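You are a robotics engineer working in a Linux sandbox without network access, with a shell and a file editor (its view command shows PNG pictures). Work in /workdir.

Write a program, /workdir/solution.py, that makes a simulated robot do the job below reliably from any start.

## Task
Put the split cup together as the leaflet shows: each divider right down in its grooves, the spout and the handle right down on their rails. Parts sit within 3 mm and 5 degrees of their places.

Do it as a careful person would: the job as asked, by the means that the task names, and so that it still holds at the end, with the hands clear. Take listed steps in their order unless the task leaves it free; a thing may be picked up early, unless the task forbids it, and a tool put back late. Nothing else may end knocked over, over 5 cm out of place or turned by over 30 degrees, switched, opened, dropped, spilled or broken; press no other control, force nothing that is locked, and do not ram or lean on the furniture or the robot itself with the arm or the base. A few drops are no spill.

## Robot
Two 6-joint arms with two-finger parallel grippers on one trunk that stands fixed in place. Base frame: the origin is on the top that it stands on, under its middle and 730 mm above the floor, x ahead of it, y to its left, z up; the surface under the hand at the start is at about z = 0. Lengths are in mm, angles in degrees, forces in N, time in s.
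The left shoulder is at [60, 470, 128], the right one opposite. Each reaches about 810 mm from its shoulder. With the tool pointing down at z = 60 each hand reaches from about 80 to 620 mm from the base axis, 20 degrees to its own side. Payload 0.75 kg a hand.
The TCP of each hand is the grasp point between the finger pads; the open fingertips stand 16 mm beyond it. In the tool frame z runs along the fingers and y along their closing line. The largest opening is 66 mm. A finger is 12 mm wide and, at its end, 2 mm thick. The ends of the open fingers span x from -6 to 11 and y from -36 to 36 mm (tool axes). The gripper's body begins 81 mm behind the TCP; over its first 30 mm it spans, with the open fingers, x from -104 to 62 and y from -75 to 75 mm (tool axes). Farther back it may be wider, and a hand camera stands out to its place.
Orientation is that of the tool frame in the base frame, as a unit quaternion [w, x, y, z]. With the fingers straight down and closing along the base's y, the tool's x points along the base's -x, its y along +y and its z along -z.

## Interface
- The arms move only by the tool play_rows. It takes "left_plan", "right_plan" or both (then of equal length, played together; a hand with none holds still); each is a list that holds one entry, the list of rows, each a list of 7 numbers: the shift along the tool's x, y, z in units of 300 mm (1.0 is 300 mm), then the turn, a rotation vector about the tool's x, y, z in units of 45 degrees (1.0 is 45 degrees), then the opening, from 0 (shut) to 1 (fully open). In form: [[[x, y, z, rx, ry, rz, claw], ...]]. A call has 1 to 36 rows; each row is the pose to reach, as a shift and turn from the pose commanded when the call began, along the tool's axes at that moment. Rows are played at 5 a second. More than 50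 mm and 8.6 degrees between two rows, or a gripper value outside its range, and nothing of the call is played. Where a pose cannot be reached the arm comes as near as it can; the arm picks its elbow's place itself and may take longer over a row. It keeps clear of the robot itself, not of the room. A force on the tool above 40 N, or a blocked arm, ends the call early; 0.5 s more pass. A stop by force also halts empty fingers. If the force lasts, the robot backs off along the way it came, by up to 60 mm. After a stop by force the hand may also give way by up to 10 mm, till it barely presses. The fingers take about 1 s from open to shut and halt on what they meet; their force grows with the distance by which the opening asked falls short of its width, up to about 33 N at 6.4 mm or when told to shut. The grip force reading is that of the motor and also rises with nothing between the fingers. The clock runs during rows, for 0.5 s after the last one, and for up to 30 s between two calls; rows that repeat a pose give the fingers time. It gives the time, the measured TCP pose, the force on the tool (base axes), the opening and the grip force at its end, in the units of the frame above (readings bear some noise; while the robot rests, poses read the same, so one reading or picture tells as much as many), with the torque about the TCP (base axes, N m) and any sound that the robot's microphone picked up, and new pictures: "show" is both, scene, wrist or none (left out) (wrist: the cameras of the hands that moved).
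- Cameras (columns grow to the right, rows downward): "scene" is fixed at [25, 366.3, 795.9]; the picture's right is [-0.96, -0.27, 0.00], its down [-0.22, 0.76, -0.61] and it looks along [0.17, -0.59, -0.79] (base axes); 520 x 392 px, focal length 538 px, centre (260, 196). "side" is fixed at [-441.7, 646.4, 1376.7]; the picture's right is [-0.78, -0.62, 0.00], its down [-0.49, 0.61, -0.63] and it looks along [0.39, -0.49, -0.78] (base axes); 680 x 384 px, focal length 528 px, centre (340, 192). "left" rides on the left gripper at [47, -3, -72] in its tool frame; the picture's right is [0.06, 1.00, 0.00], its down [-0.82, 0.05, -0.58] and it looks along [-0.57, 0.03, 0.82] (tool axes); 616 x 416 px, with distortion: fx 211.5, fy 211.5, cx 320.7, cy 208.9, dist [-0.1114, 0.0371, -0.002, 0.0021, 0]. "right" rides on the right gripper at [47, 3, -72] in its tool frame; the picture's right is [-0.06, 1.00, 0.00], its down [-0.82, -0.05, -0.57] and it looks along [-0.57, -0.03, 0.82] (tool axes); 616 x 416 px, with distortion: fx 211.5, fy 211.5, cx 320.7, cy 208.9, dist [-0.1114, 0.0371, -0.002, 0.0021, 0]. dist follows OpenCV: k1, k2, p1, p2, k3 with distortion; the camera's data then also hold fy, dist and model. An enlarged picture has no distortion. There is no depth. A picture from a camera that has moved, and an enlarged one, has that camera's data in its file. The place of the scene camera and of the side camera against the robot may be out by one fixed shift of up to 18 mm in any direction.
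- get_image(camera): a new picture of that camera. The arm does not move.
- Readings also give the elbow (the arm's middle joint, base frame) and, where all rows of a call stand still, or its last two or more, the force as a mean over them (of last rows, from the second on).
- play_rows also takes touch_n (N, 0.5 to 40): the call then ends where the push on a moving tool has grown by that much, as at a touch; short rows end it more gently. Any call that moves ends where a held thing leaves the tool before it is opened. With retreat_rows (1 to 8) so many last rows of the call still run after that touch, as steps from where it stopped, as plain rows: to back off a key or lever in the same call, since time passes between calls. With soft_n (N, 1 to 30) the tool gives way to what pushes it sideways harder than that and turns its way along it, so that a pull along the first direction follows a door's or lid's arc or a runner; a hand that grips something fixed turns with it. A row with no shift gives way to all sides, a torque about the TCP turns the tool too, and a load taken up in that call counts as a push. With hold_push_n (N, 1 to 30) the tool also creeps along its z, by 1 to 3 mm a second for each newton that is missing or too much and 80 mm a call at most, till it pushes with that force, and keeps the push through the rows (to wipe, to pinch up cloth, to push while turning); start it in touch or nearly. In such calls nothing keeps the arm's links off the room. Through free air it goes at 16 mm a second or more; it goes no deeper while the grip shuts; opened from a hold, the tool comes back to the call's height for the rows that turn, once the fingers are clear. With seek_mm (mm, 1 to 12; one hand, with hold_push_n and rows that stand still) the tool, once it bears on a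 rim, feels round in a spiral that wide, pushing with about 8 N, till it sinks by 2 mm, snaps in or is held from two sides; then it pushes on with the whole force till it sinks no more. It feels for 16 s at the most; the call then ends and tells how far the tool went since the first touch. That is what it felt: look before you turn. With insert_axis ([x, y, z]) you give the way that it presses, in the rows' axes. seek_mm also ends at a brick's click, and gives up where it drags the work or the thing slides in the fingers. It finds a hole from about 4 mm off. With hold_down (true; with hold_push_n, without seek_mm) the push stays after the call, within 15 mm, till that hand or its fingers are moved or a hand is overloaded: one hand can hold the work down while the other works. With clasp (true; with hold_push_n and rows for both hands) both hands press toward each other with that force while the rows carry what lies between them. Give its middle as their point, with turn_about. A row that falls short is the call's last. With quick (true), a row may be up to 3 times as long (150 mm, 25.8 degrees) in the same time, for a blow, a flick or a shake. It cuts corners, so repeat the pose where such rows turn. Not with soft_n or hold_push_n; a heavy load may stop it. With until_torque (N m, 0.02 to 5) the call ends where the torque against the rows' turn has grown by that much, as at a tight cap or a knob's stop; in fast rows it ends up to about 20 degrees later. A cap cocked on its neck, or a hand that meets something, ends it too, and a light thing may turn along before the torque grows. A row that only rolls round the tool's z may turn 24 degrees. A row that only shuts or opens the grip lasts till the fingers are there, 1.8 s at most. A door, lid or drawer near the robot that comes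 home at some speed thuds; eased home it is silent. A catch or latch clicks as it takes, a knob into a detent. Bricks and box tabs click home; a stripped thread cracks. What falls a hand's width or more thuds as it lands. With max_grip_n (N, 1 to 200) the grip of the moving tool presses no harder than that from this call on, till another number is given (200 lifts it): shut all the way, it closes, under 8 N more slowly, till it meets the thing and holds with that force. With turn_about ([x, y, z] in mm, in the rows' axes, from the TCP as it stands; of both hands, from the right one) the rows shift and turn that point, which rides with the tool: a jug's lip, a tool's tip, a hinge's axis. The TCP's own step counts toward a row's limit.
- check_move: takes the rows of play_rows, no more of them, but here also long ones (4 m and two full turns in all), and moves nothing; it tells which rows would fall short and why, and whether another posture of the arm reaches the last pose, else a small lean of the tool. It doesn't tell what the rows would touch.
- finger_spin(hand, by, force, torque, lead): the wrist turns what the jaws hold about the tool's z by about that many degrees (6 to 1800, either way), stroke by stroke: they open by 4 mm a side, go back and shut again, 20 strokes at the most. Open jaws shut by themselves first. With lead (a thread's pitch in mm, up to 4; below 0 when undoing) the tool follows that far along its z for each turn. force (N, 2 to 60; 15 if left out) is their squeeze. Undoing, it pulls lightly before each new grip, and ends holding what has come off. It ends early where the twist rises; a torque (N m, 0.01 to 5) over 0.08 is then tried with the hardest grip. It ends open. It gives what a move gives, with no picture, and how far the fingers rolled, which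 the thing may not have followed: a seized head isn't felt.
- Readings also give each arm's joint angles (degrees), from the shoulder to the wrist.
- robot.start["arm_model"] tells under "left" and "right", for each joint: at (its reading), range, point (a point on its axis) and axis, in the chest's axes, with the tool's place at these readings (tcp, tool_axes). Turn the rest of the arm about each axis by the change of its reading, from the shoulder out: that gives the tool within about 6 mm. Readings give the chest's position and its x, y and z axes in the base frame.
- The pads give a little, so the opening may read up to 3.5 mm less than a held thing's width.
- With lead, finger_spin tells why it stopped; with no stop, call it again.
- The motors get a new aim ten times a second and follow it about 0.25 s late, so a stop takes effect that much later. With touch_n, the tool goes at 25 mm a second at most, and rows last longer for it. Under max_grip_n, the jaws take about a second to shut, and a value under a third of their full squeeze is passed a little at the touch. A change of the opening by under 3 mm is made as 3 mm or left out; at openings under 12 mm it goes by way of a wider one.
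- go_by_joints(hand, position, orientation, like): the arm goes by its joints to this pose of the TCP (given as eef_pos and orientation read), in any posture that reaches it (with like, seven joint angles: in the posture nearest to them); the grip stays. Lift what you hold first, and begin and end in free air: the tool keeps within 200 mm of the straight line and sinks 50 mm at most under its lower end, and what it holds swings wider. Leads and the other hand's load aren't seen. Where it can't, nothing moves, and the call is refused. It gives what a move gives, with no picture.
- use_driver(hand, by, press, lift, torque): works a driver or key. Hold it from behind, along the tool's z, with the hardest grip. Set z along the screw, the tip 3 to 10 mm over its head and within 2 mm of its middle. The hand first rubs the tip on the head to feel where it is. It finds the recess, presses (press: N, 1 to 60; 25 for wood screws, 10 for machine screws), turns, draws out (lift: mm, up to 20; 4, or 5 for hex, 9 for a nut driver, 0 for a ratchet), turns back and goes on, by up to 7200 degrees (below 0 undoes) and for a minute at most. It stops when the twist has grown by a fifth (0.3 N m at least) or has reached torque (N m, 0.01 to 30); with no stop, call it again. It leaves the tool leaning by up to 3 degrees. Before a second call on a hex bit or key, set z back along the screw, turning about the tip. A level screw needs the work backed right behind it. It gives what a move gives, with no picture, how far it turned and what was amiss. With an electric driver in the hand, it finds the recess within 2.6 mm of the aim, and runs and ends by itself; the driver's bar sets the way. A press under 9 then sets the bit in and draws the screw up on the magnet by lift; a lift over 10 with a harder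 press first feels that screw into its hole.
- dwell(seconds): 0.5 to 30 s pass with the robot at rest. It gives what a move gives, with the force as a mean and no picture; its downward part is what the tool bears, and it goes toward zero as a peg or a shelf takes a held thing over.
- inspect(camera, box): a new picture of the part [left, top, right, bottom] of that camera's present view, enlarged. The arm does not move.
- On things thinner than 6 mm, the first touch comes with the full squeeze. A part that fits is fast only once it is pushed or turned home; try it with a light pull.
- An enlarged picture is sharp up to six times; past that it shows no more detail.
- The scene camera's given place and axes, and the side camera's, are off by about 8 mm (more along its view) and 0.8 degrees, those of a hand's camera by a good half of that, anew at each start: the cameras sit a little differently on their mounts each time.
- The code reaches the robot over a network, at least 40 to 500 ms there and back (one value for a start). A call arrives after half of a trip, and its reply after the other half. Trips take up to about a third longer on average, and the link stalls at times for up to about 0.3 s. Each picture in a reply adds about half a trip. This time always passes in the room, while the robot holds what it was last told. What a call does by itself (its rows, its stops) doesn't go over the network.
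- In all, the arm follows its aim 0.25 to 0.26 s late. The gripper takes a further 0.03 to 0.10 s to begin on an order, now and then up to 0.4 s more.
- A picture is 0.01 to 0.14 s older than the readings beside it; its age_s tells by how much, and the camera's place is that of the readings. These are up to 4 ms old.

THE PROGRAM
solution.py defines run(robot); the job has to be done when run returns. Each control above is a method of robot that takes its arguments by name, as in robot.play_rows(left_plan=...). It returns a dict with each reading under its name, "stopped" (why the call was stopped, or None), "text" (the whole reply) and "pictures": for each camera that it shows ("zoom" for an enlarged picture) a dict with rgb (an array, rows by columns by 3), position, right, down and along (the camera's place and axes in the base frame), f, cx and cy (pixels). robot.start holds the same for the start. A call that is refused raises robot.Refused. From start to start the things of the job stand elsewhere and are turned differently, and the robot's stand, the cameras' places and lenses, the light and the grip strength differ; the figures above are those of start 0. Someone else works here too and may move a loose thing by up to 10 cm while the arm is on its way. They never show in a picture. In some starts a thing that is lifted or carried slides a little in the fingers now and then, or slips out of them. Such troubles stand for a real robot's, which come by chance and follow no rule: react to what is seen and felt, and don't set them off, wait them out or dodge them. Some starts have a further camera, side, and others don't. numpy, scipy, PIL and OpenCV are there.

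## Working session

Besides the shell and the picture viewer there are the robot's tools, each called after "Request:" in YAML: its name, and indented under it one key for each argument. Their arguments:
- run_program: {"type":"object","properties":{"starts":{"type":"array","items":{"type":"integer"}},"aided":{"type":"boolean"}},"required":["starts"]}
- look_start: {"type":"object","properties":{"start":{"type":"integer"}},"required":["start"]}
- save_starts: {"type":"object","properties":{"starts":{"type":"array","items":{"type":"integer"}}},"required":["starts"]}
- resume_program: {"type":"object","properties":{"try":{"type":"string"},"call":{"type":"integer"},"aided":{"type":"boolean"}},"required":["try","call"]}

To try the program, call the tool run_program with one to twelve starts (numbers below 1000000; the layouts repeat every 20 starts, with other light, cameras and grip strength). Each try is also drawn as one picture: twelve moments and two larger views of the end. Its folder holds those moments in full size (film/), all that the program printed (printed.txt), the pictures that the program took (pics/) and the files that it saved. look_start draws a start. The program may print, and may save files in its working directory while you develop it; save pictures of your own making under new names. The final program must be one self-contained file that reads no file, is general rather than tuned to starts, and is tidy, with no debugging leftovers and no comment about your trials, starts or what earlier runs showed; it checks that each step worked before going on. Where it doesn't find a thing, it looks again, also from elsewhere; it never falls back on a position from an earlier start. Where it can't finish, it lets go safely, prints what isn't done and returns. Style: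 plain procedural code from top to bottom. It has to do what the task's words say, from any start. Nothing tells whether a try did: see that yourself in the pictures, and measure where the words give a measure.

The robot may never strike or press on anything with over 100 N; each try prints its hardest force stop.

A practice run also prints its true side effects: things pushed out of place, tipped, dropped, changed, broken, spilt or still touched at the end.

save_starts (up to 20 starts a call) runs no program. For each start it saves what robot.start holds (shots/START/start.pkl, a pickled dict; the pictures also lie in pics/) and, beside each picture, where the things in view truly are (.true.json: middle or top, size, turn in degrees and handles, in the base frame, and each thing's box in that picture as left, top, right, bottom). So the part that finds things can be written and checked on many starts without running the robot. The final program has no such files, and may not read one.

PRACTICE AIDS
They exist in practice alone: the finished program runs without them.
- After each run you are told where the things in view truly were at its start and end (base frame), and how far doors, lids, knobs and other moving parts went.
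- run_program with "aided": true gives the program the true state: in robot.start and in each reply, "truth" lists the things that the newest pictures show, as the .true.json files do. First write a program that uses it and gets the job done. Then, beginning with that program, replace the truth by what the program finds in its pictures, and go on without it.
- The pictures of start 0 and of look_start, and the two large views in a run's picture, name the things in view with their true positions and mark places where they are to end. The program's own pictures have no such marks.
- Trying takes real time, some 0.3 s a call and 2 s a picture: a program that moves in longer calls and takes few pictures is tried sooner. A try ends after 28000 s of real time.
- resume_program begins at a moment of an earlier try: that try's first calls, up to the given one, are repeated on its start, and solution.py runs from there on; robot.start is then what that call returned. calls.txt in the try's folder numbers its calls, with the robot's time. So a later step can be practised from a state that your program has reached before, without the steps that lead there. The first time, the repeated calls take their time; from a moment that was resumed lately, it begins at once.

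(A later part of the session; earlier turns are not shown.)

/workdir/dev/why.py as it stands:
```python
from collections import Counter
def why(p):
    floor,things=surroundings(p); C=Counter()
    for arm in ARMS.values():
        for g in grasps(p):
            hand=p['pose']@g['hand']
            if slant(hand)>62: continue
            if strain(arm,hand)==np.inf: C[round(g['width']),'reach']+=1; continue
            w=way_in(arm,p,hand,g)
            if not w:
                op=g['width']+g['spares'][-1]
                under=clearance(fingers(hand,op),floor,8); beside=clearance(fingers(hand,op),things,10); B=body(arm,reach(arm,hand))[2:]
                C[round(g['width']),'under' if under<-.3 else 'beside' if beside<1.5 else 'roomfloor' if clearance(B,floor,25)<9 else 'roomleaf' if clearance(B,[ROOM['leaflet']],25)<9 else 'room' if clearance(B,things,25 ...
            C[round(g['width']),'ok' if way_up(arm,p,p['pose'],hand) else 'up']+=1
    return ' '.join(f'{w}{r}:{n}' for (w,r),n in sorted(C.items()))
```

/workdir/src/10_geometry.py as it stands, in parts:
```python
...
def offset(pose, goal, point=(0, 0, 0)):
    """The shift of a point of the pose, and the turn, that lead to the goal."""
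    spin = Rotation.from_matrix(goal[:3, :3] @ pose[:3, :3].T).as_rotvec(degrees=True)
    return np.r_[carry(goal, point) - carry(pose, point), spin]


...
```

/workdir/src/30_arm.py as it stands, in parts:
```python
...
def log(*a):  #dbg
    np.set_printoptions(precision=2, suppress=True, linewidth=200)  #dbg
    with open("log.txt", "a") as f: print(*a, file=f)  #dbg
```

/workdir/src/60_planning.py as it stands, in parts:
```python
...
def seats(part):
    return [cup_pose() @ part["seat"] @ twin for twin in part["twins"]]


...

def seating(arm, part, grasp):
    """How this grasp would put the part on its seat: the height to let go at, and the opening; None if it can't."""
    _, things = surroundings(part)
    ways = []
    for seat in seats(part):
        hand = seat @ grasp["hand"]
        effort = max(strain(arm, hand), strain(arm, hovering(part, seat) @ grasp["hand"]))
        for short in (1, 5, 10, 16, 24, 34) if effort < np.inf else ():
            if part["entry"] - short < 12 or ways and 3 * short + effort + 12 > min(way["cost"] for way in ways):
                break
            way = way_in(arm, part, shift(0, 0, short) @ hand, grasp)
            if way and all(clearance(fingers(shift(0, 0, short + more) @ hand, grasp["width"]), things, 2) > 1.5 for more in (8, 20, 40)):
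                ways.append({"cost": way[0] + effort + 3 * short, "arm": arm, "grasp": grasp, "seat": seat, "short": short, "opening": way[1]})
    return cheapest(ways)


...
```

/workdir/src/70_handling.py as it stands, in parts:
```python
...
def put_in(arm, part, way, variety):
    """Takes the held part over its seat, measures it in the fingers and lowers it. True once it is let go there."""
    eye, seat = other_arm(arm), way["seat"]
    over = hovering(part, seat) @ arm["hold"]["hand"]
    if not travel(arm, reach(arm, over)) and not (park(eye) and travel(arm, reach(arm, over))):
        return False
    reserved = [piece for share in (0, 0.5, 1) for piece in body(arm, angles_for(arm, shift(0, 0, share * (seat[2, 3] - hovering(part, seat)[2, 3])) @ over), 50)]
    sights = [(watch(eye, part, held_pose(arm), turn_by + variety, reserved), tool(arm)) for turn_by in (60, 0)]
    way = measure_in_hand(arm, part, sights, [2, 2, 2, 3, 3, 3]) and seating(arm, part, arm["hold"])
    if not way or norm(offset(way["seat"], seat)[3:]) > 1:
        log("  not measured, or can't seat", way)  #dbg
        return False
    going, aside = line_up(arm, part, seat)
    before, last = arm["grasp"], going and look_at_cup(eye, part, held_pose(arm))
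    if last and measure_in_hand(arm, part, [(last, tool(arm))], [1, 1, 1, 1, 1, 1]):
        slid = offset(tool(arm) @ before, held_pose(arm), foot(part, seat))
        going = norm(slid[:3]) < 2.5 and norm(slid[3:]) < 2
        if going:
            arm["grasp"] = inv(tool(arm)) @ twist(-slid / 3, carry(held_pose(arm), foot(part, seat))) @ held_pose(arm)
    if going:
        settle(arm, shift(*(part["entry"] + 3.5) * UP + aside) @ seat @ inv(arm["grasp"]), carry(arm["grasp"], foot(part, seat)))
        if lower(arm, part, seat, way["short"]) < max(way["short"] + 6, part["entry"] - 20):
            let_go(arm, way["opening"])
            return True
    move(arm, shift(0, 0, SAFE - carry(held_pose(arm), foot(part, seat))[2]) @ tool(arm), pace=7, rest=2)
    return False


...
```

```bash
cd /workdir
python - <<'EOF'
def sub(f,a,b):
    s=open(f).read(); assert a in s,(f,a); open(f,'w').write(s.replace(a,b,1))
sub('src/30_arm.py','print(*a, file=f)','print(" ".join(" ".join(map(str, a)).replace("np.float64", "").split())[:260] if "Traceback" not in str(a[0]) else a[0], file=f)')
sub('src/60_planning.py','''def seating(arm, part, grasp):''','''def seating(arm, part, grasp, seat=None):''')
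sub('src/60_planning.py','''    for seat in seats(part):
        hand = seat''','''    for seat in seats(part) if seat is None else [seat]:
        hand = seat''')
sub('src/70_handling.py','''and seating(arm, part, arm["hold"])
    if not way or norm(offset(way["seat"], seat)[3:]) > 1:
        log("  not measured, or can't seat", way)  #dbg''','''and seating(arm, part, arm["hold"], seat)
    if not way:
        log("  not measured, or can't seat", way is None)  #dbg''')
EOF
cat > lg.sh <<'EOF'
#!/bin/bash
# usage: lg.sh run [from-regex] [max lines]
sed -e 's/  */ /g; s/np.float64//g' runs/$1/log.txt | grep -v "^sight\|blobs\|^spot\|^ *settled\|^ *cup \(left\|right\)\|^ *fit \|^ *down \|^ *\[" | cut -c1-170 | awk -v p="${2:-.}" '$0~p{f=1} f' | head -${3:-40}
EOF
./lg.sh 012_start0 "PLAN spout" 30; for r in 3 0; do grep -c "not settled" runs/012_start$r/log.txt; grep "STOP\|not where\|nothing in\|not measured" runs/012_start$r/log.txt | cut -c1-100 | head -5;  grep -c "^NEXT" runs/012_start$r/log.txt; done; ./lg.sh 012_start10 "^found" 9
```

```text
PLAN spout ('left', 153, 'w', (17.8), 'bite', 7, 'slant', 10, 'open', (35.8), 'meeting') t 728.9 cpu 95
 before grasp [ 1.78 -0.28 0.66 0.02 -0.2 0.38]
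 not settled [ 1.77 -2.54 2.32 -0.59 -0.25 -0.07]
 not settled [ 0.9 -0.86 0.49 -0.02 -0.16 -0.01]
 grasp miss [ 0.9 -0.86 0.49 -0.02 -0.16 -0.01] width 17.3 of 17.8 [-2.9 3.4 2. ]
NEXT left {'cost': (82.73832593113688), 'opening': (55.2), 'letting go': (35.8)} t 778.8
 in hand 0.75 [ 0.47 3.77 -1.65 -0.46 0.41 0.27]
 hand over ((15.586992512933165), (55.2)) 37.2 35.8
 before grasp [-1.12 -0.77 1.25 0.26 0.03 0.2 ]
 grasp miss [-0.45 0.5 -1.02 -0.04 0.18 0.08] width 35.6 of 37.2 [-2.4 -2.7 1.2]
NEXT right {'cost': (25.813904837152784), 'short': 1, 'opening': (55.2)} t 834.9
 in hand 0.89 [ 0.79 0.75 -0.03 -0.95 -0.36 -0.39]
 in hand 0.95 [ 0.14 -0.52 -0.33 -0.12 0.47 0.46]
 entered 15.0 [ 0.33 0.83 -15.04 1.36 -0.56 -0.03] [-1.3 -1.8 1.4]
 sits spout 0.94 [ 0.22 -0.09 0.14 -0.39 -0.07 -0.24]
PLAN handle ('right', 57, 'w', (15.8), 'bite', 11, 'slant', 0, 'open', (33.8), 'arm') t 905.9 cpu 110
 before grasp [ 0.34 0.19 -1.79 -0.11 -0.06 0.37]
 grasp miss [ 0.19 0.24 0.25 -0.17 0.11 0.18] width 14.8 of 15.8 [-0.5 -1.4 2.4]
NEXT right {'cost': (23.84152488575193), 'short': 1, 'opening': (33.8)} t 953.2
 in hand 0.82 [-0.82 0.12 2.03 -0.74 0.45 -0.32]
 not settled [ 0.33 1.47 0.36 0.18 0.16 -0.16]
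 in hand 0.96 [-0.22 -3.96 -3.45 0.72 0.2 -0.21]
NEXT right {'cost': (24.617938599110232), 'short': 1, 'opening': (33.8)} t 989.1
 in hand 0.8 [ 0.31 3.73 3.34 -0.81 -0.58 -0.04]
 in hand 0.9 [ 0.47 -2.52 -2.54 1.57 0.75 -0.02]
NEXT right {'cost': (24.747074309919338), 'short': 1, 'opening': (33.8)} t 1016.9
 in hand 0.8 [-0.71 2.25 2.16 -1.64 -0.22 0.74]
 not settled [ 2.33 0.27 1.41 0.26 -0.14 -0.14]
 in hand 0.89 [-0.87 -2.62 -2.33 1.39 -0.03 -2.27]
NEXT right {'cost': (24.607414416409178), 'short': 1, 'opening': (33.8)} t 1044.2
8
  not measured, or can't seat {'cost': np.float64(59.07415247419133), 'arm': {'name': 'right', 'shou
  not measured, or can't seat {'cost': np.float64(55.547796521094575), 'arm': {'name': 'right', 'sho
14
13
14
found wide divider [20, 21] 0.89 [277.38 31.19 56.1 ] 89.2 [-0. 0. 1.] 9.5
found narrow divider [26, 27] 0.8 [353.47 106.61 55.88] 89.3 [-0. 0.01 1. ] 9.3
found spout [29, 30] 0.74 [500.88 -27.08 2.66] 66.6 [-0.37 0.91 0.18] -8.5
found medium divider [33, 34] 0.79 [ 348.61 -315.56 59.8 ] 89.3 [0. 0. 1.] 13.2
found medium divider [35, 36] 0.74 [423.98 104.27 58.23] 89.7 [0. 0.01 1. ] 11.6
found spout [39, 40] 0.71 [495.35 -28.26 10.73] 67.0 [-0.36 0.91 0.17] -0.5
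found handle [41, 42] 0.7 [ 436.7 -210.45 37.81] -63.0 [ 0.01 -0. -1. ] 11.6
found narrow divider [48, 49] 0.76 [ 272.72 -237.93 60.05] -90.8 [-0.01 0.01 1. ] 13.3
PLAN wide divider ('right', 60, 'w', (3.0), 'bite', 13, 'slant', 10, 'open', (21.0), 'arm') t 223.2 cpu 61
```

```bash
cd /workdir && ls && wc -l src/* && cat build.py
```

```text
build.py
cal.pkl
cup_par.txt
dev
lg.sh
lst.py
mont.py
pics
runs
shots
solution.py
src
src_old1
start0
t.py
v
   20 src/00_head.py
  197 src/10_geometry.py
   37 src/15_kit.py
  135 src/20_vision.py
  203 src/30_arm.py
  129 src/40_paths.py
  121 src/50_survey.py
  253 src/55_finding.py
  201 src/60_planning.py
  361 src/70_handling.py
   58 src/90_run.py
 1715 total
import glob,sys,re
s=''.join(open(f).read() for f in sorted(glob.glob('/workdir/src/*.py')))
if 'final' in sys.argv:
    s=''.join(l for l in s.splitlines(True) if not l.rstrip().endswith('#dbg'))
    s=re.sub(r'\n{4,}','\n\n\n',s).rstrip()+'\n'
open('/workdir/solution.py','w').write(s); compile(s,'s','exec'); print(len(s.splitlines()),'lines')
```

```bash
cd /workdir && cat src/00_head* src/10_geometry* src/15_kit*
```

```text
"""Puts the split cup together in the leaflet's order: wide, medium and narrow dividers, spout, handle.

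The shapes of the parts are fitted to the edges in enlarged pictures. The cup serves to calibrate both
arms. Each part is measured in the fingers, steered in, let go, pressed down if need be, and checked.
Lengths are in mm and angles in degrees; a pose is a 4 x 4 matrix in the base frame.
"""
import itertools
import pickle, time, traceback  #dbg

import cv2
import numpy as np
from numpy.linalg import inv, norm
from scipy.optimize import least_squares
from scipy.spatial import ConvexHull
from scipy.spatial.transform import Rotation

UP = np.array([0.0, 0.0, 1.0])
CHANCE = np.random.default_rng(0)


# ---------------------------------------------------------------- frames

def frame(place=(0, 0, 0), axes=np.eye(3)):
    pose = np.eye(4)
    pose[:3, :3], pose[:3, 3] = axes, place
    return pose


def shift(x, y, z):
    return frame((x, y, z))


def turn(axis, degrees):
    i, j = {"x": (1, 2), "y": (2, 0), "z": (0, 1)}[axis]
    pose = np.eye(4)
    pose[i, i] = pose[j, j] = np.cos(np.radians(degrees))
    pose[j, i] = np.sin(np.radians(degrees))
    pose[i, j] = -pose[j, i]
    return pose


def carry(pose, points):
    return np.asarray(points, float) @ pose[:3, :3].T + pose[:3, 3]


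def unit(vectors):
    return vectors / (norm(vectors, axis=-1, keepdims=True) + 1e-12)


def twist(steps, centre):
    """Motions from rows of (shift in mm, rotation vector in degrees about centre)."""
    steps = np.asarray(steps, float)
    poses = np.tile(np.eye(4), steps.shape[:-1] + (1, 1))
    poses[..., :3, :3] = Rotation.from_rotvec(steps[..., 3:], degrees=True).as_matrix()
    poses[..., :3, 3] = steps[..., :3] + centre - (poses[..., :3, :3] @ np.asarray(centre, float)[..., None])[..., 0]
    return poses


def offset(pose, goal, point=(0, 0, 0)):
    """The shift of a point of the pose, and the turn, that lead to the goal."""
    spin = Rotation.from_matrix(goal[:3, :3] @ pose[:3, :3].T).as_rotvec(degrees=True)
    return np.r_[carry(goal, point) - carry(pose, point), spin]


def heading(pose):
    return np.degrees(np.arctan2(pose[1, 0], pose[0, 0]))


# ---------------------------------------------------------------- shapes

def slab(x0, x1, y0, y1, z):
    return [[x, y, z] for x in (x0, x1) for y in (y0, y1)]


def box(x0, x1, y0, y1, z0, z1):
    return slab(x0, x1, y0, y1, z0) + slab(x0, x1, y0, y1, z1)


def plate(half_outline, half_thickness):
    return [[s * x, y, z] for x, z in half_outline for s in (-1, 1) for y in (-half_thickness, half_thickness)]


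def depth_outside(planes, points):
    """For each point, how far it lies outside the nearest of some convex solids (below 0: inside)."""
    heights = points @ planes[..., :3].reshape(-1, 3).T + planes[..., 3].ravel()
    return heights.reshape(len(points), *planes.shape[:2]).max(2).min(1)


def shape(solids, plain=(), rings=(), spacing=2.0):
    """A union of convex solids: their planes, and points along the edges that a picture can show.

    Plain solids only hide and block. A ring (radius, height, outward sign) is an edge of a bright rim.
    """
    planes, edges, cloud = [], [], []
    lumps = [np.array(solid, float) for solid in list(solids) + list(plain)]
    for number, corners in enumerate(lumps):
        hull = ConvexHull(corners)
        faces = hull.equations[np.unique(hull.equations.round(2), axis=0, return_index=True)[1]]
        planes.append(faces)
        cloud.extend(corners[hull.vertices])
        for i, k in itertools.product(range(len(hull.simplices)), range(3)):
            j = hull.neighbors[i, k]
            one, other = hull.equations[i, :3], hull.equations[j, :3]
            a, b = corners[np.delete(hull.simplices[i], k)]
            length = norm(b - a)
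            if j < i or one @ other > 0.995 or length < 1.2:
                continue
            count = max(1, round(length / (spacing if length < 15 * spacing else 2 * spacing)))
            for part in (np.arange(count) + 0.5) / count:
                cloud.append(a + part * (b - a))
                if number < len(solids):
                    edges.append([cloud[-1], unit(b - a), one, other, np.zeros(3)])
    most = max(len(faces) for faces in planes)
    planes = np.array([np.resize(faces, (most, 4)) for faces in planes])
    edges = np.array(edges).reshape(-1, 5, 3)
    for one, other in ((2, 3), (3, 2)):
        inward = edges[:, other] - edges[:, one] * (edges[:, one] * edges[:, other]).sum(1, keepdims=True)
        edges = edges[depth_outside(planes, edges[:, 0] + 0.15 * edges[:, one] - 0.05 * inward) > 0]
    for (radius, height, sign), angle in itertools.product(rings, np.radians(np.arange(0, 360, 2.5))):
        out = np.array([np.cos(angle), np.sin(angle), 0])
        edges = np.vstack([edges, [[radius * out + height * UP, np.cross(UP, out), UP, sign * out, -sign * out]]])
    cloud = np.array(cloud)
    low, high = cloud.min(0), cloud.max(0)
    return {"lumps": lumps, "planes": planes, "edges": edges, "cloud": cloud, "low": low, "high": high,
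            "middle": (low + high) / 2, "radius": norm(high - low) / 2}


def gap(one, other, far=40):
    """About how far apart two placed shapes, each a (shape, pose), are; at most far."""
    least = norm(carry(one[1], one[0]["middle"]) - carry(other[1], other[0]["middle"])) - one[0]["radius"] - other[0]["radius"]
    if least > far:
        return far
    least, between = far, inv(other[1]) @ one[1]
    for form, points in ((other[0], carry(between, one[0]["cloud"])), (one[0], carry(inv(between), other[0]["cloud"]))):
        points = points[np.maximum(form["low"] - points, points - form["high"]).max(1) < least]
        if len(points):
            least = min(least, depth_outside(form["planes"], points).min())
    return least


def clearance(ones, others, far=40):
    for one, other in itertools.product(ones, others):
        far = gap(one, other, far)
        if far < -5:
            break
    return far


def prism(radius, z0, z1):
    return [[radius * np.cos(a), radius * np.sin(a), z] for a in np.radians(np.arange(0, 360, 15)) for z in (z0, z1)]


def cup_shape():
    """Origin under the middle of the cup; the grooves run along y, and the spout's rail is at +y."""
    solids = []
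    for (groove, inner), side, end in itertools.product(
            ((0, 35.9), (13, 33.3), (-13, 33.3), (26, 25.3), (-26, 25.3)), (-1, 1), (-1, 1)):
        outer = np.sqrt(42.5 ** 2 - (groove + 3.2 * side) ** 2)
        solids.append([[groove + side * x, end * y, z] for y in (inner, outer)
                       for x, z in ((1.8, 3), (4.4, 3), (1.8, 75), (3.7, 79), (4.4, 79))])
    for end, half, stop, top in ((1, 5.5, 50, 74), (-1, 8, 18, 66)):
        solids.append(box(-half, half, 48.5 * end, 52.5 * end, stop, top - 4)
                      + slab(2 - half, half - 2, 49.7 * end, 51.3 * end, top))
        solids.append(box(-3, 3, 43 * end, 49.5 * end, stop, top - 4) + slab(-1.5, 1.5, 43 * end, 49.5 * end, top))
        solids.append(box(-9, 9, 42.5 * end, 56 * end, 0, stop))
    wall = [[[r * np.cos(a), r * np.sin(a), z] for r in (41.1, 44) for a in np.radians([at, at + 15]) for z in (0, 79.9)]
            for at in range(0, 360, 15)]
    nest = [box(45 * s, 55 * s, -20, 20, 0, 12) for s in (-1, 1)] + [box(-20, 20, 46 * s, 66 * s, 0, 12) for s in (-1, 1)]
    return shape(solids, wall + nest, rings=((44, 80, 1), (40.9, 80, -1)))


def divider_shape(width):
    """Origin in the middle of the lower edge; the plate lies in x and z."""
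    half = width / 2
    return shape([plate([(half - 2, 0), (half, 3), (half, 75)], 1.5), plate([(13, 70), (13, 89), (9, 93)], 1.5)])


def channel(slot, height):
    """The T-slot that slides on a rail; origin under the middle of the slot, the cup's side at -x."""
    solids = [box(2.5, 5.5, -slot - 3, slot + 3, 0, height)]
    for s in (-1, 1):
        solids += [box(-5.5, 5.5, s * slot, s * (slot + 3), 0, height), box(-5.5, -2.5, s * 3.5, s * (slot + 3), 0, height)]
    return solids


def spout_shape():
    walls = [box(-5.5, -5.5, 16 * s, 18.6 * s, 27, 40) + box(19.5, 19.5, 6 * s, 8.6 * s, 27, 34) for s in (-1, 1)]
    floor = box(-5.5, -5.5, -18.6, 18.6, 27, 30) + box(19.5, 19.5, -8.6, 8.6, 27, 30)
    return shape(channel(5.9, 28) + walls + [floor], spacing=1.5)


def handle_shape():
    loop = [box(4.5, 39.9, -7.9, 7.9, 0, 7.7), box(4.5, 39.9, -7.9, 7.9, 44.3, 52), box(30, 39.9, -7.9, 7.9, 7, 45)]
    return shape(channel(8.5, 52) + loop, spacing=1.5)



CUP = cup_shape()
CUP_OUTSIDE = shape([prism(44.3, 0, 80), box(-5.5, 5.5, 43, 52.5, 50, 74), box(-9, 9, 43, 56, 0, 50), box(-8, 8, -52.5, -43, 18, 66),
                     box(-9, 9, -56, -43, 0, 18), box(-55, 55, -20, 20, 0, 12), box(-20, 20, -66, 66, 0, 12)], spacing=3)
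BOARD_TOP = 11.0
BOARD = shape([box(-105, 145, -280, 280, -BOARD_TOP, 0)], spacing=3)
PEG = shape([box(89, 101, 78, 84, 0, 17)], spacing=3)
STAND = shape([box(-24, 24, -8, 8, 0, 24)], spacing=4)
TABLE = shape([box(-200, 900, -900, 900, -200, 0)], spacing=200)
LEAFLET = shape([slab(0, 3, -210, 210, 4) + slab(148, 151, -210, 210, 262)], spacing=5)
POLE = shape([prism(46, 0, 75), slab(-28, 28, -25, 25, 70) + slab(-215, -160, -25, 25, 620)], spacing=12)

WALLS = shape([box(-400, 900, 640 * side, 900 * side, 0, 900) for side in (-1, 1)], spacing=400)
PEDESTAL = shape([prism(95, -128, 0), prism(135, -128, -110), box(-200, 0, -70, 70, -128, -50)], spacing=50)

FINGERS = {side: shape([slab(-3.5, 8, 0, 2 * side, 17) + slab(-21, 18, 3 * side, 23 * side, -25)
                        + slab(-31, 31, 4.5 * side, 28 * side, -45) + slab(-23, 23, 7 * side, 27 * side, -70)]) for side in (-1, 1)}
PALM = shape([box(-25, 25, -76, 76, -101, -68), box(25, 62, -11, 11, -92, -67), box(-110, -25, -23, 23, -137, -88),
              box(-45, 28, -36, 36, -220, -101)], spacing=10)
FOREARM = shape([box(-32, 32, -40, 40, -35, 325)], spacing=12)
UPPER_ARM = shape([box(-75, 35, -40, 40, 0, 335)], spacing=15)


# ---------------------------------------------------------------- the parts, in the leaflet's order

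def grip(axis, x0, x1, y0, y1, z0, z1, cost=0):
    """A block of a part that the fingers can close on, along this axis of the part."""
    axes = np.roll(np.eye(3), 1 - "xyz".index(axis), axis=1)
    size = np.array([x1 - x0, y1 - y0, z1 - z0]) @ axes
    return {"frame": frame(((x0 + x1) / 2, (y0 + y1) / 2, (z0 + z1) / 2), axes), "size": size, "cost": cost}


def new_part(name, form, colour, seat, entry, twins, grips):
    """seat: its place on the cup. entry: how far above that it meets its groove or rail. twins: its symmetries."""
    return {"name": name, "form": form, "colour": colour, "seat": seat, "entry": entry, "twins": [np.eye(4)] + twins,
            "grips": grips, "pose": None, "seated": False}


def new_divider(size, colour, width, groove):
    return new_part(size + " divider", divider_shape(width), colour, shift(groove, 0, 4) @ turn("z", 90), 76, [turn("z", 180)],
                    [grip("y", -9, 9, -1.5, 1.5, 81, 93), grip("x", -13, 13, -1.5, 1.5, 79, 89, 30)])


SPOUT_GRIPS = [grip("y", -5.5, -1.5, -18.6, 18.6, 28, 40), grip("y", -5.5, 5.5, -8.9, 8.9, 0, 16, 5),
               grip("x", -5.5, 5.5, -8.9, 8.9, 0, 16, 8), grip("x", -5.5, 19.5, -8.6, 8.6, 27, 33, 15),
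               grip("z", -5.5, 5.5, -8.9, 8.9, 0, 30, 15),
               grip("z", -5.5, 3, 12.5, 18.6, 27, 40, 20), grip("z", -5.5, 3, -18.6, -12.5, 27, 40, 20),
               grip("z", 11, 19.5, 6, 11, 27, 37, 20), grip("z", 11, 19.5, -11, -6, 27, 37, 20)]
HANDLE_GRIPS = [grip("y", -5.5, 5.5, -11.5, 11.5, 36, 52), grip("y", 10, 32, -7.9, 7.9, 44.3, 52, 4),
                grip("y", 30, 39.9, -7.9, 7.9, 18, 34, 8), grip("x", -5.5, 39.9, -7.9, 7.9, 38, 52, 12),
                grip("x", 30, 39.9, -7.9, 7.9, 18, 34, 12), grip("z", 12, 24, -7.9, 7.9, 44.3, 52, 10),
                grip("z", 12, 28, -7.9, 7.9, 0, 52, 12)]
PARTS = [new_divider("wide", "teal", 81, 0),
         new_divider("medium", "yellow", 75.7, 13), new_divider("medium", "yellow", 75.7, -13),
         new_divider("narrow", "red", 59.8, 26), new_divider("narrow", "red", 59.8, -26),
         new_part("spout", spout_shape(), "blue", shift(0, 50.5, 50) @ turn("z", 90), 24, [], SPOUT_GRIPS),
         new_part("handle", handle_shape(), "black", shift(0, -50.5, 18) @ turn("z", -90), 48,
                  [shift(0, 0, 52) @ turn("x", 180)], HANDLE_GRIPS)]
```

```bash
cd /workdir && cat src/20_vision* src/30_arm*
```

```text
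# ---------------------------------------------------------------- fitting shapes to pictures

def view_of(picture, pose):
    """A picture without distortion, taken from this pose."""
    tone = cv2.GaussianBlur(np.log(picture["rgb"].astype(np.float32) + 20), (0, 0), 0.8)
    return {"rgb": picture["rgb"], "tone": tone, "f": picture["f"], "pose": pose, "maps": {}, "screens": [],
            "centre": np.array([picture["cx"], picture["cy"]]) - 0.5}


def pixels(view, points):
    local = (points - view["pose"][:3, 3]) @ view["pose"][:3, :3]
    return local[..., :2] / np.maximum(local[..., 2:], 1) * view["f"] + view["centre"]


def within(view, spots):
    return ((spots > 3) & (spots < np.array(view["rgb"].shape[1::-1]) - 4)).all(-1)


def read_map(picture, spots):
    spots = np.clip(spots, -9, 9999).astype(np.float32)
    return cv2.remap(picture, spots[..., 0], spots[..., 1], cv2.INTER_LINEAR)


def hidden(screens, eye, points):
    """Which points lie behind any of the screens, a list of (shape, pose)."""
    covered = np.zeros(len(points), bool)
    for form, pose in screens:
        back = inv(pose)
        start, planes = carry(back, eye), form["planes"]
        rays = carry(back, points) - start
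        slopes = (rays @ planes[..., :3].reshape(-1, 3).T).reshape(len(rays), *planes.shape[:2]) + 1e-9
        cuts = -(planes[..., :3] @ start + planes[..., 3] + 0.02) / slopes
        enter, leave = np.where(slopes < 0, cuts, 0).max(2), np.where(slopes > 0, cuts, 1).min(2)
        covered |= ((enter < leave) & (enter < 1 - 0.5 / norm(rays, axis=1, keepdims=True))).any(1)
    return covered


def edges_in_view(form, pose, view):
    edges = form["edges"]
    eye = view["pose"][:3, 3]
    towards = unit(carry(inv(pose), eye) - edges[:, 0])
    edges = edges[((towards[:, None] * edges[:, 2:4]).sum(2).max(1) > 0.02) & (abs((towards * edges[:, 1]).sum(1)) < 0.97)]
    return edges[~hidden([(form, pose)] + view["screens"], eye, carry(pose, edges[:, 0]))]


def edge_map(view, blur):
    """The picture's edges as a blurred field of doubled directions."""
    if blur not in view["maps"]:
        dx, dy = (cv2.Sobel(view["tone"], -1, *order) / 8 for order in ((1, 0), (0, 1)))
        xx, yy, xy = (dx * dx).mean(2), (dy * dy).mean(2), (dx * dy).mean(2)
        field = np.dstack([yy - xx, -2 * xy]) / (xx + yy + 0.03 ** 2)[..., None]
        view["maps"][blur] = cv2.GaussianBlur(field, (0, 0), blur)
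    return view["maps"][blur]


def edge_scores(edges, poses, view, blur):
    """For many poses at once: how well these edges lie on edges of the picture."""
    edges = edges[::len(edges) // 150 + 1]
    axes = poses[:, :3, :3].transpose(0, 2, 1)
    points = edges[:, 0] @ axes + poses[:, None, :3, 3]
    spots = pixels(view, points)
    run = unit(pixels(view, points + edges[:, 1] @ axes) - spots)
    field = read_map(edge_map(view, blur), spots)
    return (field[..., 0] * (run[..., 0] ** 2 - run[..., 1] ** 2) + 2 * field[..., 1] * run[..., 0] * run[..., 1]).mean(1)


def find_edges(view, spots, across, bright, reach):
    """Looks across each expected edge; gives the distance to the likeliest real edge and its weight."""
    steps = np.arange(-reach - 2, reach + 3)
    line = spots[:, None] + steps[:, None] * across[:, None]
    profile = sum(read_map(view["tone"], line + k * across[:, None, ::-1] * [1, -1]) for k in (-2, 0, 2)) / 3
    slope = (profile[:, 2:] - profile[:, :-2]) / 2
    size = np.sqrt((slope ** 2).mean(2))
    before, here, after = size[:, :-2], size[:, 1:-1], size[:, 2:]
    peak = (here >= before) & (here > after) & (here > 0.012) & (slope[:, 1:-1].sum(2) * bright[:, None] >= 0)
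    distance = steps[2:-2] + peak * 0.5 * (before - after) / np.minimum(before - 2 * here + after, -1e-9)
    best = np.arange(len(spots)), (peak * np.minimum(here, 0.1) ** 0.7 * np.exp(-1.4 * (distance / reach) ** 2)).argmax(1)
    return distance[best], np.minimum(here[best] / 0.05, 1) * peak[best]


def refine(form, pose, views, doubt, reaches, shown=None):
    """Moves the pose till the shape's edges lie on the pictures' edges. doubt: mm and degrees on each world axis.

    Gives the pose and the share of the expected edge points that were found.
    """
    shown = shown or [edges_in_view(form, pose, view) for view in views]
    start, found, expected = pose, 0, 0
    for reach in reaches:
        centre = carry(pose, form["middle"])
        stiffness = np.diag(1 / np.square(doubt, dtype=float))
        pull = stiffness @ offset(pose, start, form["middle"])
        found = expected = 0
        for view, edges in zip(views, shown):
            edges = edges[within(view, pixels(view, carry(pose, edges[:, 0])))]
            if len(edges) == 0:
                continue
            points = carry(pose, edges[:, 0])
            spots = pixels(view, points)
            across = unit(pixels(view, points + 0.1 * edges[:, 1] @ pose[:3, :3].T) - spots)[:, ::-1] * [-1, 1]
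            slope = np.stack([((pixels(view, points + 0.01 * axis) - spots) * across).sum(1) * 100 for axis in np.eye(3)], 1)
            distance, weight = find_edges(view, spots, across, (slope * (edges[:, 4] @ pose[:3, :3].T)).sum(1), reach)
            found, expected = found + ((abs(distance) < 1.2) & (weight > 0)).sum(), expected + len(edges)
            rows = np.c_[slope, np.radians(np.cross(points - centre, slope))]
            weighted = rows.T * weight / (1 + (4 * distance / reach) ** 2)
            stiffness, pull = stiffness + weighted @ rows, pull + weighted @ distance
        pose = twist(np.linalg.solve(stiffness, pull), centre) @ pose
    return pose, found / max(expected, 40)


def scatter(pose, doubt, centre, count):
    steps = CHANCE.normal(size=(count, 6)) * doubt
    steps[0] = 0
    return twist(steps, centre) @ pose


def fit(form, guesses, views, doubt, blurs=(4, 2), tries=8, lead=None):
    """The best pose near some guesses of like turn: they are sifted, bred and refined. lead: the edges to sift by."""
    shown = [edges_in_view(form, guesses[0], view) for view in views]
    sift = [(edges if lead is None else lead, view) for edges, view in zip(shown, views) if len(edges)]
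    if not sift:
        return guesses[0], 0
    middle = sift[0][0][:, 0].mean(0)
    size = norm(sift[0][0][:, 0] - middle, axis=1).mean()
    per_pixel = min(norm(view["pose"][:3, 3] - carry(guesses[0], middle)) / view["f"] for view in views)
    poses = guesses
    for blur in np.repeat(blurs, 2):
        scores = sum(edge_scores(edges, poses, view, blur) for edges, view in sift)
        step = np.minimum(doubt, 0.6 * blur * per_pixel * np.repeat([1, np.degrees(1 / size)], 3))
        best = poses[np.argsort(-scores)[:40]]
        poses = np.concatenate([scatter(pose, step, carry(pose, middle), 20) for pose in best])
    starts = [guesses[0]] + list(best[::len(best) // tries + 1])
    pose = max((refine(form, pose, views, doubt, (8, 6, 5, 4, 3), shown) for pose in starts), key=lambda result: result[1])[0]
    return refine(form, pose, views, doubt, (5, 4, 3, 3, 3))


# ---------------------------------------------------------------- the arms

LOW = np.array([-125, -32, 14, -110, 16, -168])
HIGH = np.array([125, 76, 135, 110, 120, 168])
SAG = np.array([0, 0.16, 0.15, 0.9, 0.5, 0])                 # degrees a joint gives for each N m
STICK = np.array([0.23, 0.55, 0.35, 0.12, 0.1, 0.2])         # degrees a joint trails its order


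def chain(arm, angles, true=True):
    """The frames of the six joints and of the tool."""
    pose, frames = frame(arm["shoulder"] + true * arm["errors"][6:9]), []
    for axis, angle, length in zip("zyyzyz", angles, arm["links"]):
        frames.append(pose @ turn(axis, angle))
        pose = frames[-1] @ shift(0, 0, length)
    return frames + [pose]


def angles_for(arm, pose, true=True):
    """The joint angles that give this tool pose, or None where the arm is too short."""
    upper, fore, hand = arm["links"][[1, 2, 5]]
    wrist = carry(pose, (0, 0, -hand)) - arm["shoulder"] - true * arm["errors"][6:9]
    cosine = (wrist @ wrist - upper ** 2 - fore ** 2) / (2 * upper * fore)
    if abs(cosine) >= 1:
        return None
    bend = np.arccos(cosine)
    lean = np.arctan2(norm(wrist[:2]), wrist[2]) - np.arctan2(fore * np.sin(bend), upper + fore * cosine)
    waist, lean, bend = np.degrees([np.arctan2(wrist[1], wrist[0]), lean, bend])
    rest = (turn("z", waist) @ turn("y", lean + bend))[:3, :3].T @ pose[:3, :3]
    roll, pitch, spin = np.arctan2(rest[1, 2], rest[0, 2]), np.arccos(min(rest[2, 2], 1)), np.arctan2(rest[2, 1], -rest[2, 0])
    return np.r_[waist, lean, bend, np.degrees([roll, pitch, spin])]


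def leeway(arm, angles):
    """How many degrees the joints are from the ends of their ranges."""
    return min((angles - arm["errors"][:6] - LOW).min(), (HIGH - angles + arm["errors"][:6]).min())


def reach(arm, pose):
    """The true joint angles for a pose that lies within the joints' ranges, else None."""
    angles = angles_for(arm, pose)
    return angles if angles is not None and leeway(arm, angles) > 0 else None


def jacobian(frames, point):
    """How a point and the tool move for one degree of each joint."""
    axes = np.array([pose[:3, "xyz".index(axis)] for pose, axis in zip(frames, "zyyzyz")])
    levers = point - np.array([pose[:3, 3] for pose in frames[:6]])
    return np.c_[np.radians(np.cross(axes, levers)), axes].T


def sag(arm, angles):
    """How far the joints sink under the arm's weight."""
    frames = chain(arm, angles, False)
    masses = ((1, 0.8, carry(frames[1], (0, 0, 150))), (2, 0.8, carry(frames[2], (0, 0, 150))),
              (5, 0.85, carry(frames[6], (-15, 0, -115))))
    return SAG * sum(np.degrees(jacobian(frames, place)[2]) * -9.81e-3 * mass * (np.arange(6) <= joint)
                     for joint, mass, place in masses)


def read_pose(reply, name):
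    return frame(reply[name + "_eef_pos"], Rotation.from_quat(np.roll(reply[name + "_orientation"], -1)).as_matrix())


def take_readings(reply):
    """Joint angles of both arms, sharpened by the finer reading of the tool's place."""
    for arm in ARMS.values():
        name = arm["name"]
        side = -1 if name == "left" else 1
        angles = np.array(reply[name + "_joint angles"])[[0, 1, 3, 4, 5, 6]] * [side, 1, 1, side, 1, side] + [0, 11.3, -11.3, 0, 0, 0]
        frames = chain(arm, angles, False)
        rows = jacobian(frames, frames[6][:3, 3])[:3]
        arm["read"] = angles + rows.T @ np.linalg.solve(rows @ rows.T + 4 * np.eye(3), reply[name + "_eef_pos"] - frames[6][:3, 3])
        arm["width"] = reply[name + "_gripper_width"]
        arm["force"] = np.array(reply[name + "_contact_force"])


def new_arm(start, name):
    points = np.array(start["arm_model"][name]["point"] + [start["arm_model"][name]["tcp"]])
    links = np.array([0, norm(points[3] - points[1]), norm(points[5] - points[3]), 0, 0, norm(points[7] - points[5])])
    return {"name": name, "shoulder": points[1] + start["chest position"], "links": links, "errors": np.zeros(15),
            "mount": inv(read_pose(start, name)) @ camera_pose(start["pictures"][name]), "sightings": [],
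            "bias": np.zeros(6), "stick": STICK.copy(), "opening": 66.0, "load": None, "stopped": None}


def joints(arm):
    return arm["read"] + arm["errors"][:6]


def tool(arm):
    return chain(arm, joints(arm))[6]


def eye_in_tool(arm):
    return arm["mount"] @ twist(arm["errors"][9:], (0, 0, 0))


def follow(arm, path, opening=None, rest=0):
    """Plays a path of true joint angles, ordering ahead by the joints' sag and friction. False if it was stopped."""
    arm["opening"] = arm["opening"] if opening is None else float(np.clip(opening, 0, 66))
    before = last = arm["read"]
    slack = arm["order"] - before + sag(arm, before)
    way, orders = np.zeros(6), []
    for angles in np.array(path) - arm["errors"][:6]:
        moving = abs(angles - last) > 0.02
        way = np.where(moving, np.sign(angles - last), way)
        slack = np.where(moving, arm["bias"] + way * arm["stick"], slack)
        last = np.where(moving, angles, last)
        order, earlier = last - sag(arm, last) + slack, orders[-1] if orders else arm["order"]
        step = offset(chain(arm, earlier, False)[6], chain(arm, order, False)[6])
        orders.extend(np.linspace(earlier, order, 2 + int(max(norm(step[:3]) / 45, norm(step[3:]) / 8)))[1:])
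    orders += orders[-1:] * rest
    for first in range(0, len(orders), 36):
        back = inv(chain(arm, arm["order"], False)[6])
        rows = [[*(offset(np.eye(4), back @ chain(arm, order, False)[6]) / [300, 300, 300, 45, 45, 45]).tolist(),
                 arm["opening"] / 66] for order in orders[first:first + 36]]
        reply = ROBOT["is"].play_rows(**{arm["name"] + "_plan": [rows]})
        take_readings(reply)
        arm["order"] = orders[first:first + 36][-1]
        MOVES.append((arm["name"], reply["t"], arm["order"], arm["read"], way, sag(arm, arm["read"]), arm["force"], arm["width"], last))  #dbg
        arm["stopped"] = reply["stopped"]
        if reply["stopped"] or "out of reach" in reply["text"]:
            log("STOPPED", reply["stopped"], [l for l in reply["text"].split("\n") if len(l) > 70])  #dbg
            arm["order"] = arm["read"] - sag(arm, arm["read"]) + arm["bias"]
            return False
    way = way * ((arm["read"] - before) * way > 0.08)
    surprise = np.clip((last - arm["read"]) * abs(way), -0.4, 0.4)
    arm["bias"] = np.clip(arm["bias"] + 0.2 * surprise, -STICK, STICK)
    arm["stick"] = np.clip(arm["stick"] + 0.1 * way * surprise, 0.5 * STICK, 1.5 * STICK)
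    return True


def eased(start, end, count):
    return [start + (end - start) * (1 - np.cos(np.pi * k / count)) / 2 for k in range(1, count + 1)]


def swing(arm, start, end):
    """A path that is straight in the joints."""
    length = norm(chain(arm, end)[6][:3, 3] - chain(arm, start)[6][:3, 3])
    return eased(start, end, 2 + int(max(length / 25, abs(end - start).max() / 5)))


def line(arm, start, end, pace=15):
    """A path that is straight for the tool, or None where some of it is out of reach."""
    step = offset(start, end)
    count = 1 + int(max(norm(step[:3]) / pace, norm(step[3:]) / 4) * np.pi / 2)
    path = [angles_for(arm, twist(part, start[:3, 3]) @ start) for part in eased(0 * step, step, count)]
    if any(angles is None for angles in path) or abs(np.diff(path, axis=0)).max(initial=0) > 40:
        return None
    return path


def move(arm, goal, opening=None, pace=15, rest=0):
    path = line(arm, tool(arm), goal, pace)
    return path is not None and follow(arm, path, opening, rest)


def set_fingers(arm, opening):
    rows = 2 + int(abs(opening - arm["width"]) / 13)
    return follow(arm, [joints(arm)] * rows, opening)


def settle(arm, goal, point=(0, 0, 0), near=0.5, tries=14):
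    """Small steps till a point of the tool is over its goal. The joints stick and jump, so it may take several."""
    weights = np.array([1, 1, 0.4, 1.5, 1.5, 1.0])
    for count in range(tries):
        frames, allowed = chain(arm, joints(arm)), near * (1 + count / 10)
        error = offset(frames[6], goal, point)
        if norm(error[:2]) < allowed and abs(error[2]) < 0.9 + allowed and norm(error[3:]) < 0.4 + 0.6 * allowed:
            log("    settled", count, error)  #dbg
            return True
        rows, step = jacobian(frames, carry(frames[6], point)) * weights[:, None], np.ones(6)
        for least in (0, np.array([0.08, 0.12, 0.15, 0.04, 0.04, 0.15])):
            free = rows * (abs(step) > least)
            step = np.linalg.solve(free.T @ free + 0.05 * np.eye(6), free.T @ (error * weights))
        if not follow(arm, [joints(arm) + step * (1 if abs(step).max() > 0.6 else 0.75)] * 2):
            break
    log("    not settled", error)  #dbg
    return False


def calibrate(arm):
    """Joint offsets, the base's shift and the camera's mount, from the places where the camera was found to be."""
    def misfit(errors):
        trial = dict(arm, errors=errors)
        gaps = [offset(chain(trial, read + errors[:6])[6] @ eye_in_tool(trial), seen) for read, seen in arm["sightings"]]
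        gaps = np.array(gaps) / [0.5, 0.5, 0.5, 0.15, 0.15, 0.15]
        return np.r_[np.ravel(gaps / (1 + (gaps ** 2).sum(1, keepdims=True) / 40) ** 0.25), errors / ERROR_SIZES]

    arm["errors"] = least_squares(misfit, arm["errors"], max_nfev=12).x


ERROR_SIZES = np.array([1.2, 1.2, 1.5, 2.5, 3, 3, 25, 25, 8, 3, 3, 5, 0.5, 0.5, 0.5])
ARMS, ROBOT = {}, {}


def camera_pose(picture):
    return frame(picture["position"], Rotation.from_matrix(np.c_[picture["right"], picture["down"], picture["along"]]).as_matrix())


MOVES, PICS, FITS = [], [], []  #dbg
def log(*a):  #dbg
    np.set_printoptions(precision=2, suppress=True, linewidth=200)  #dbg
    with open("log.txt", "a") as f: print(" ".join(" ".join(map(str, a)).replace("np.float64", "").split())[:260] if "Traceback" not in str(a[0]) else a[0], file=f)  #dbg
```

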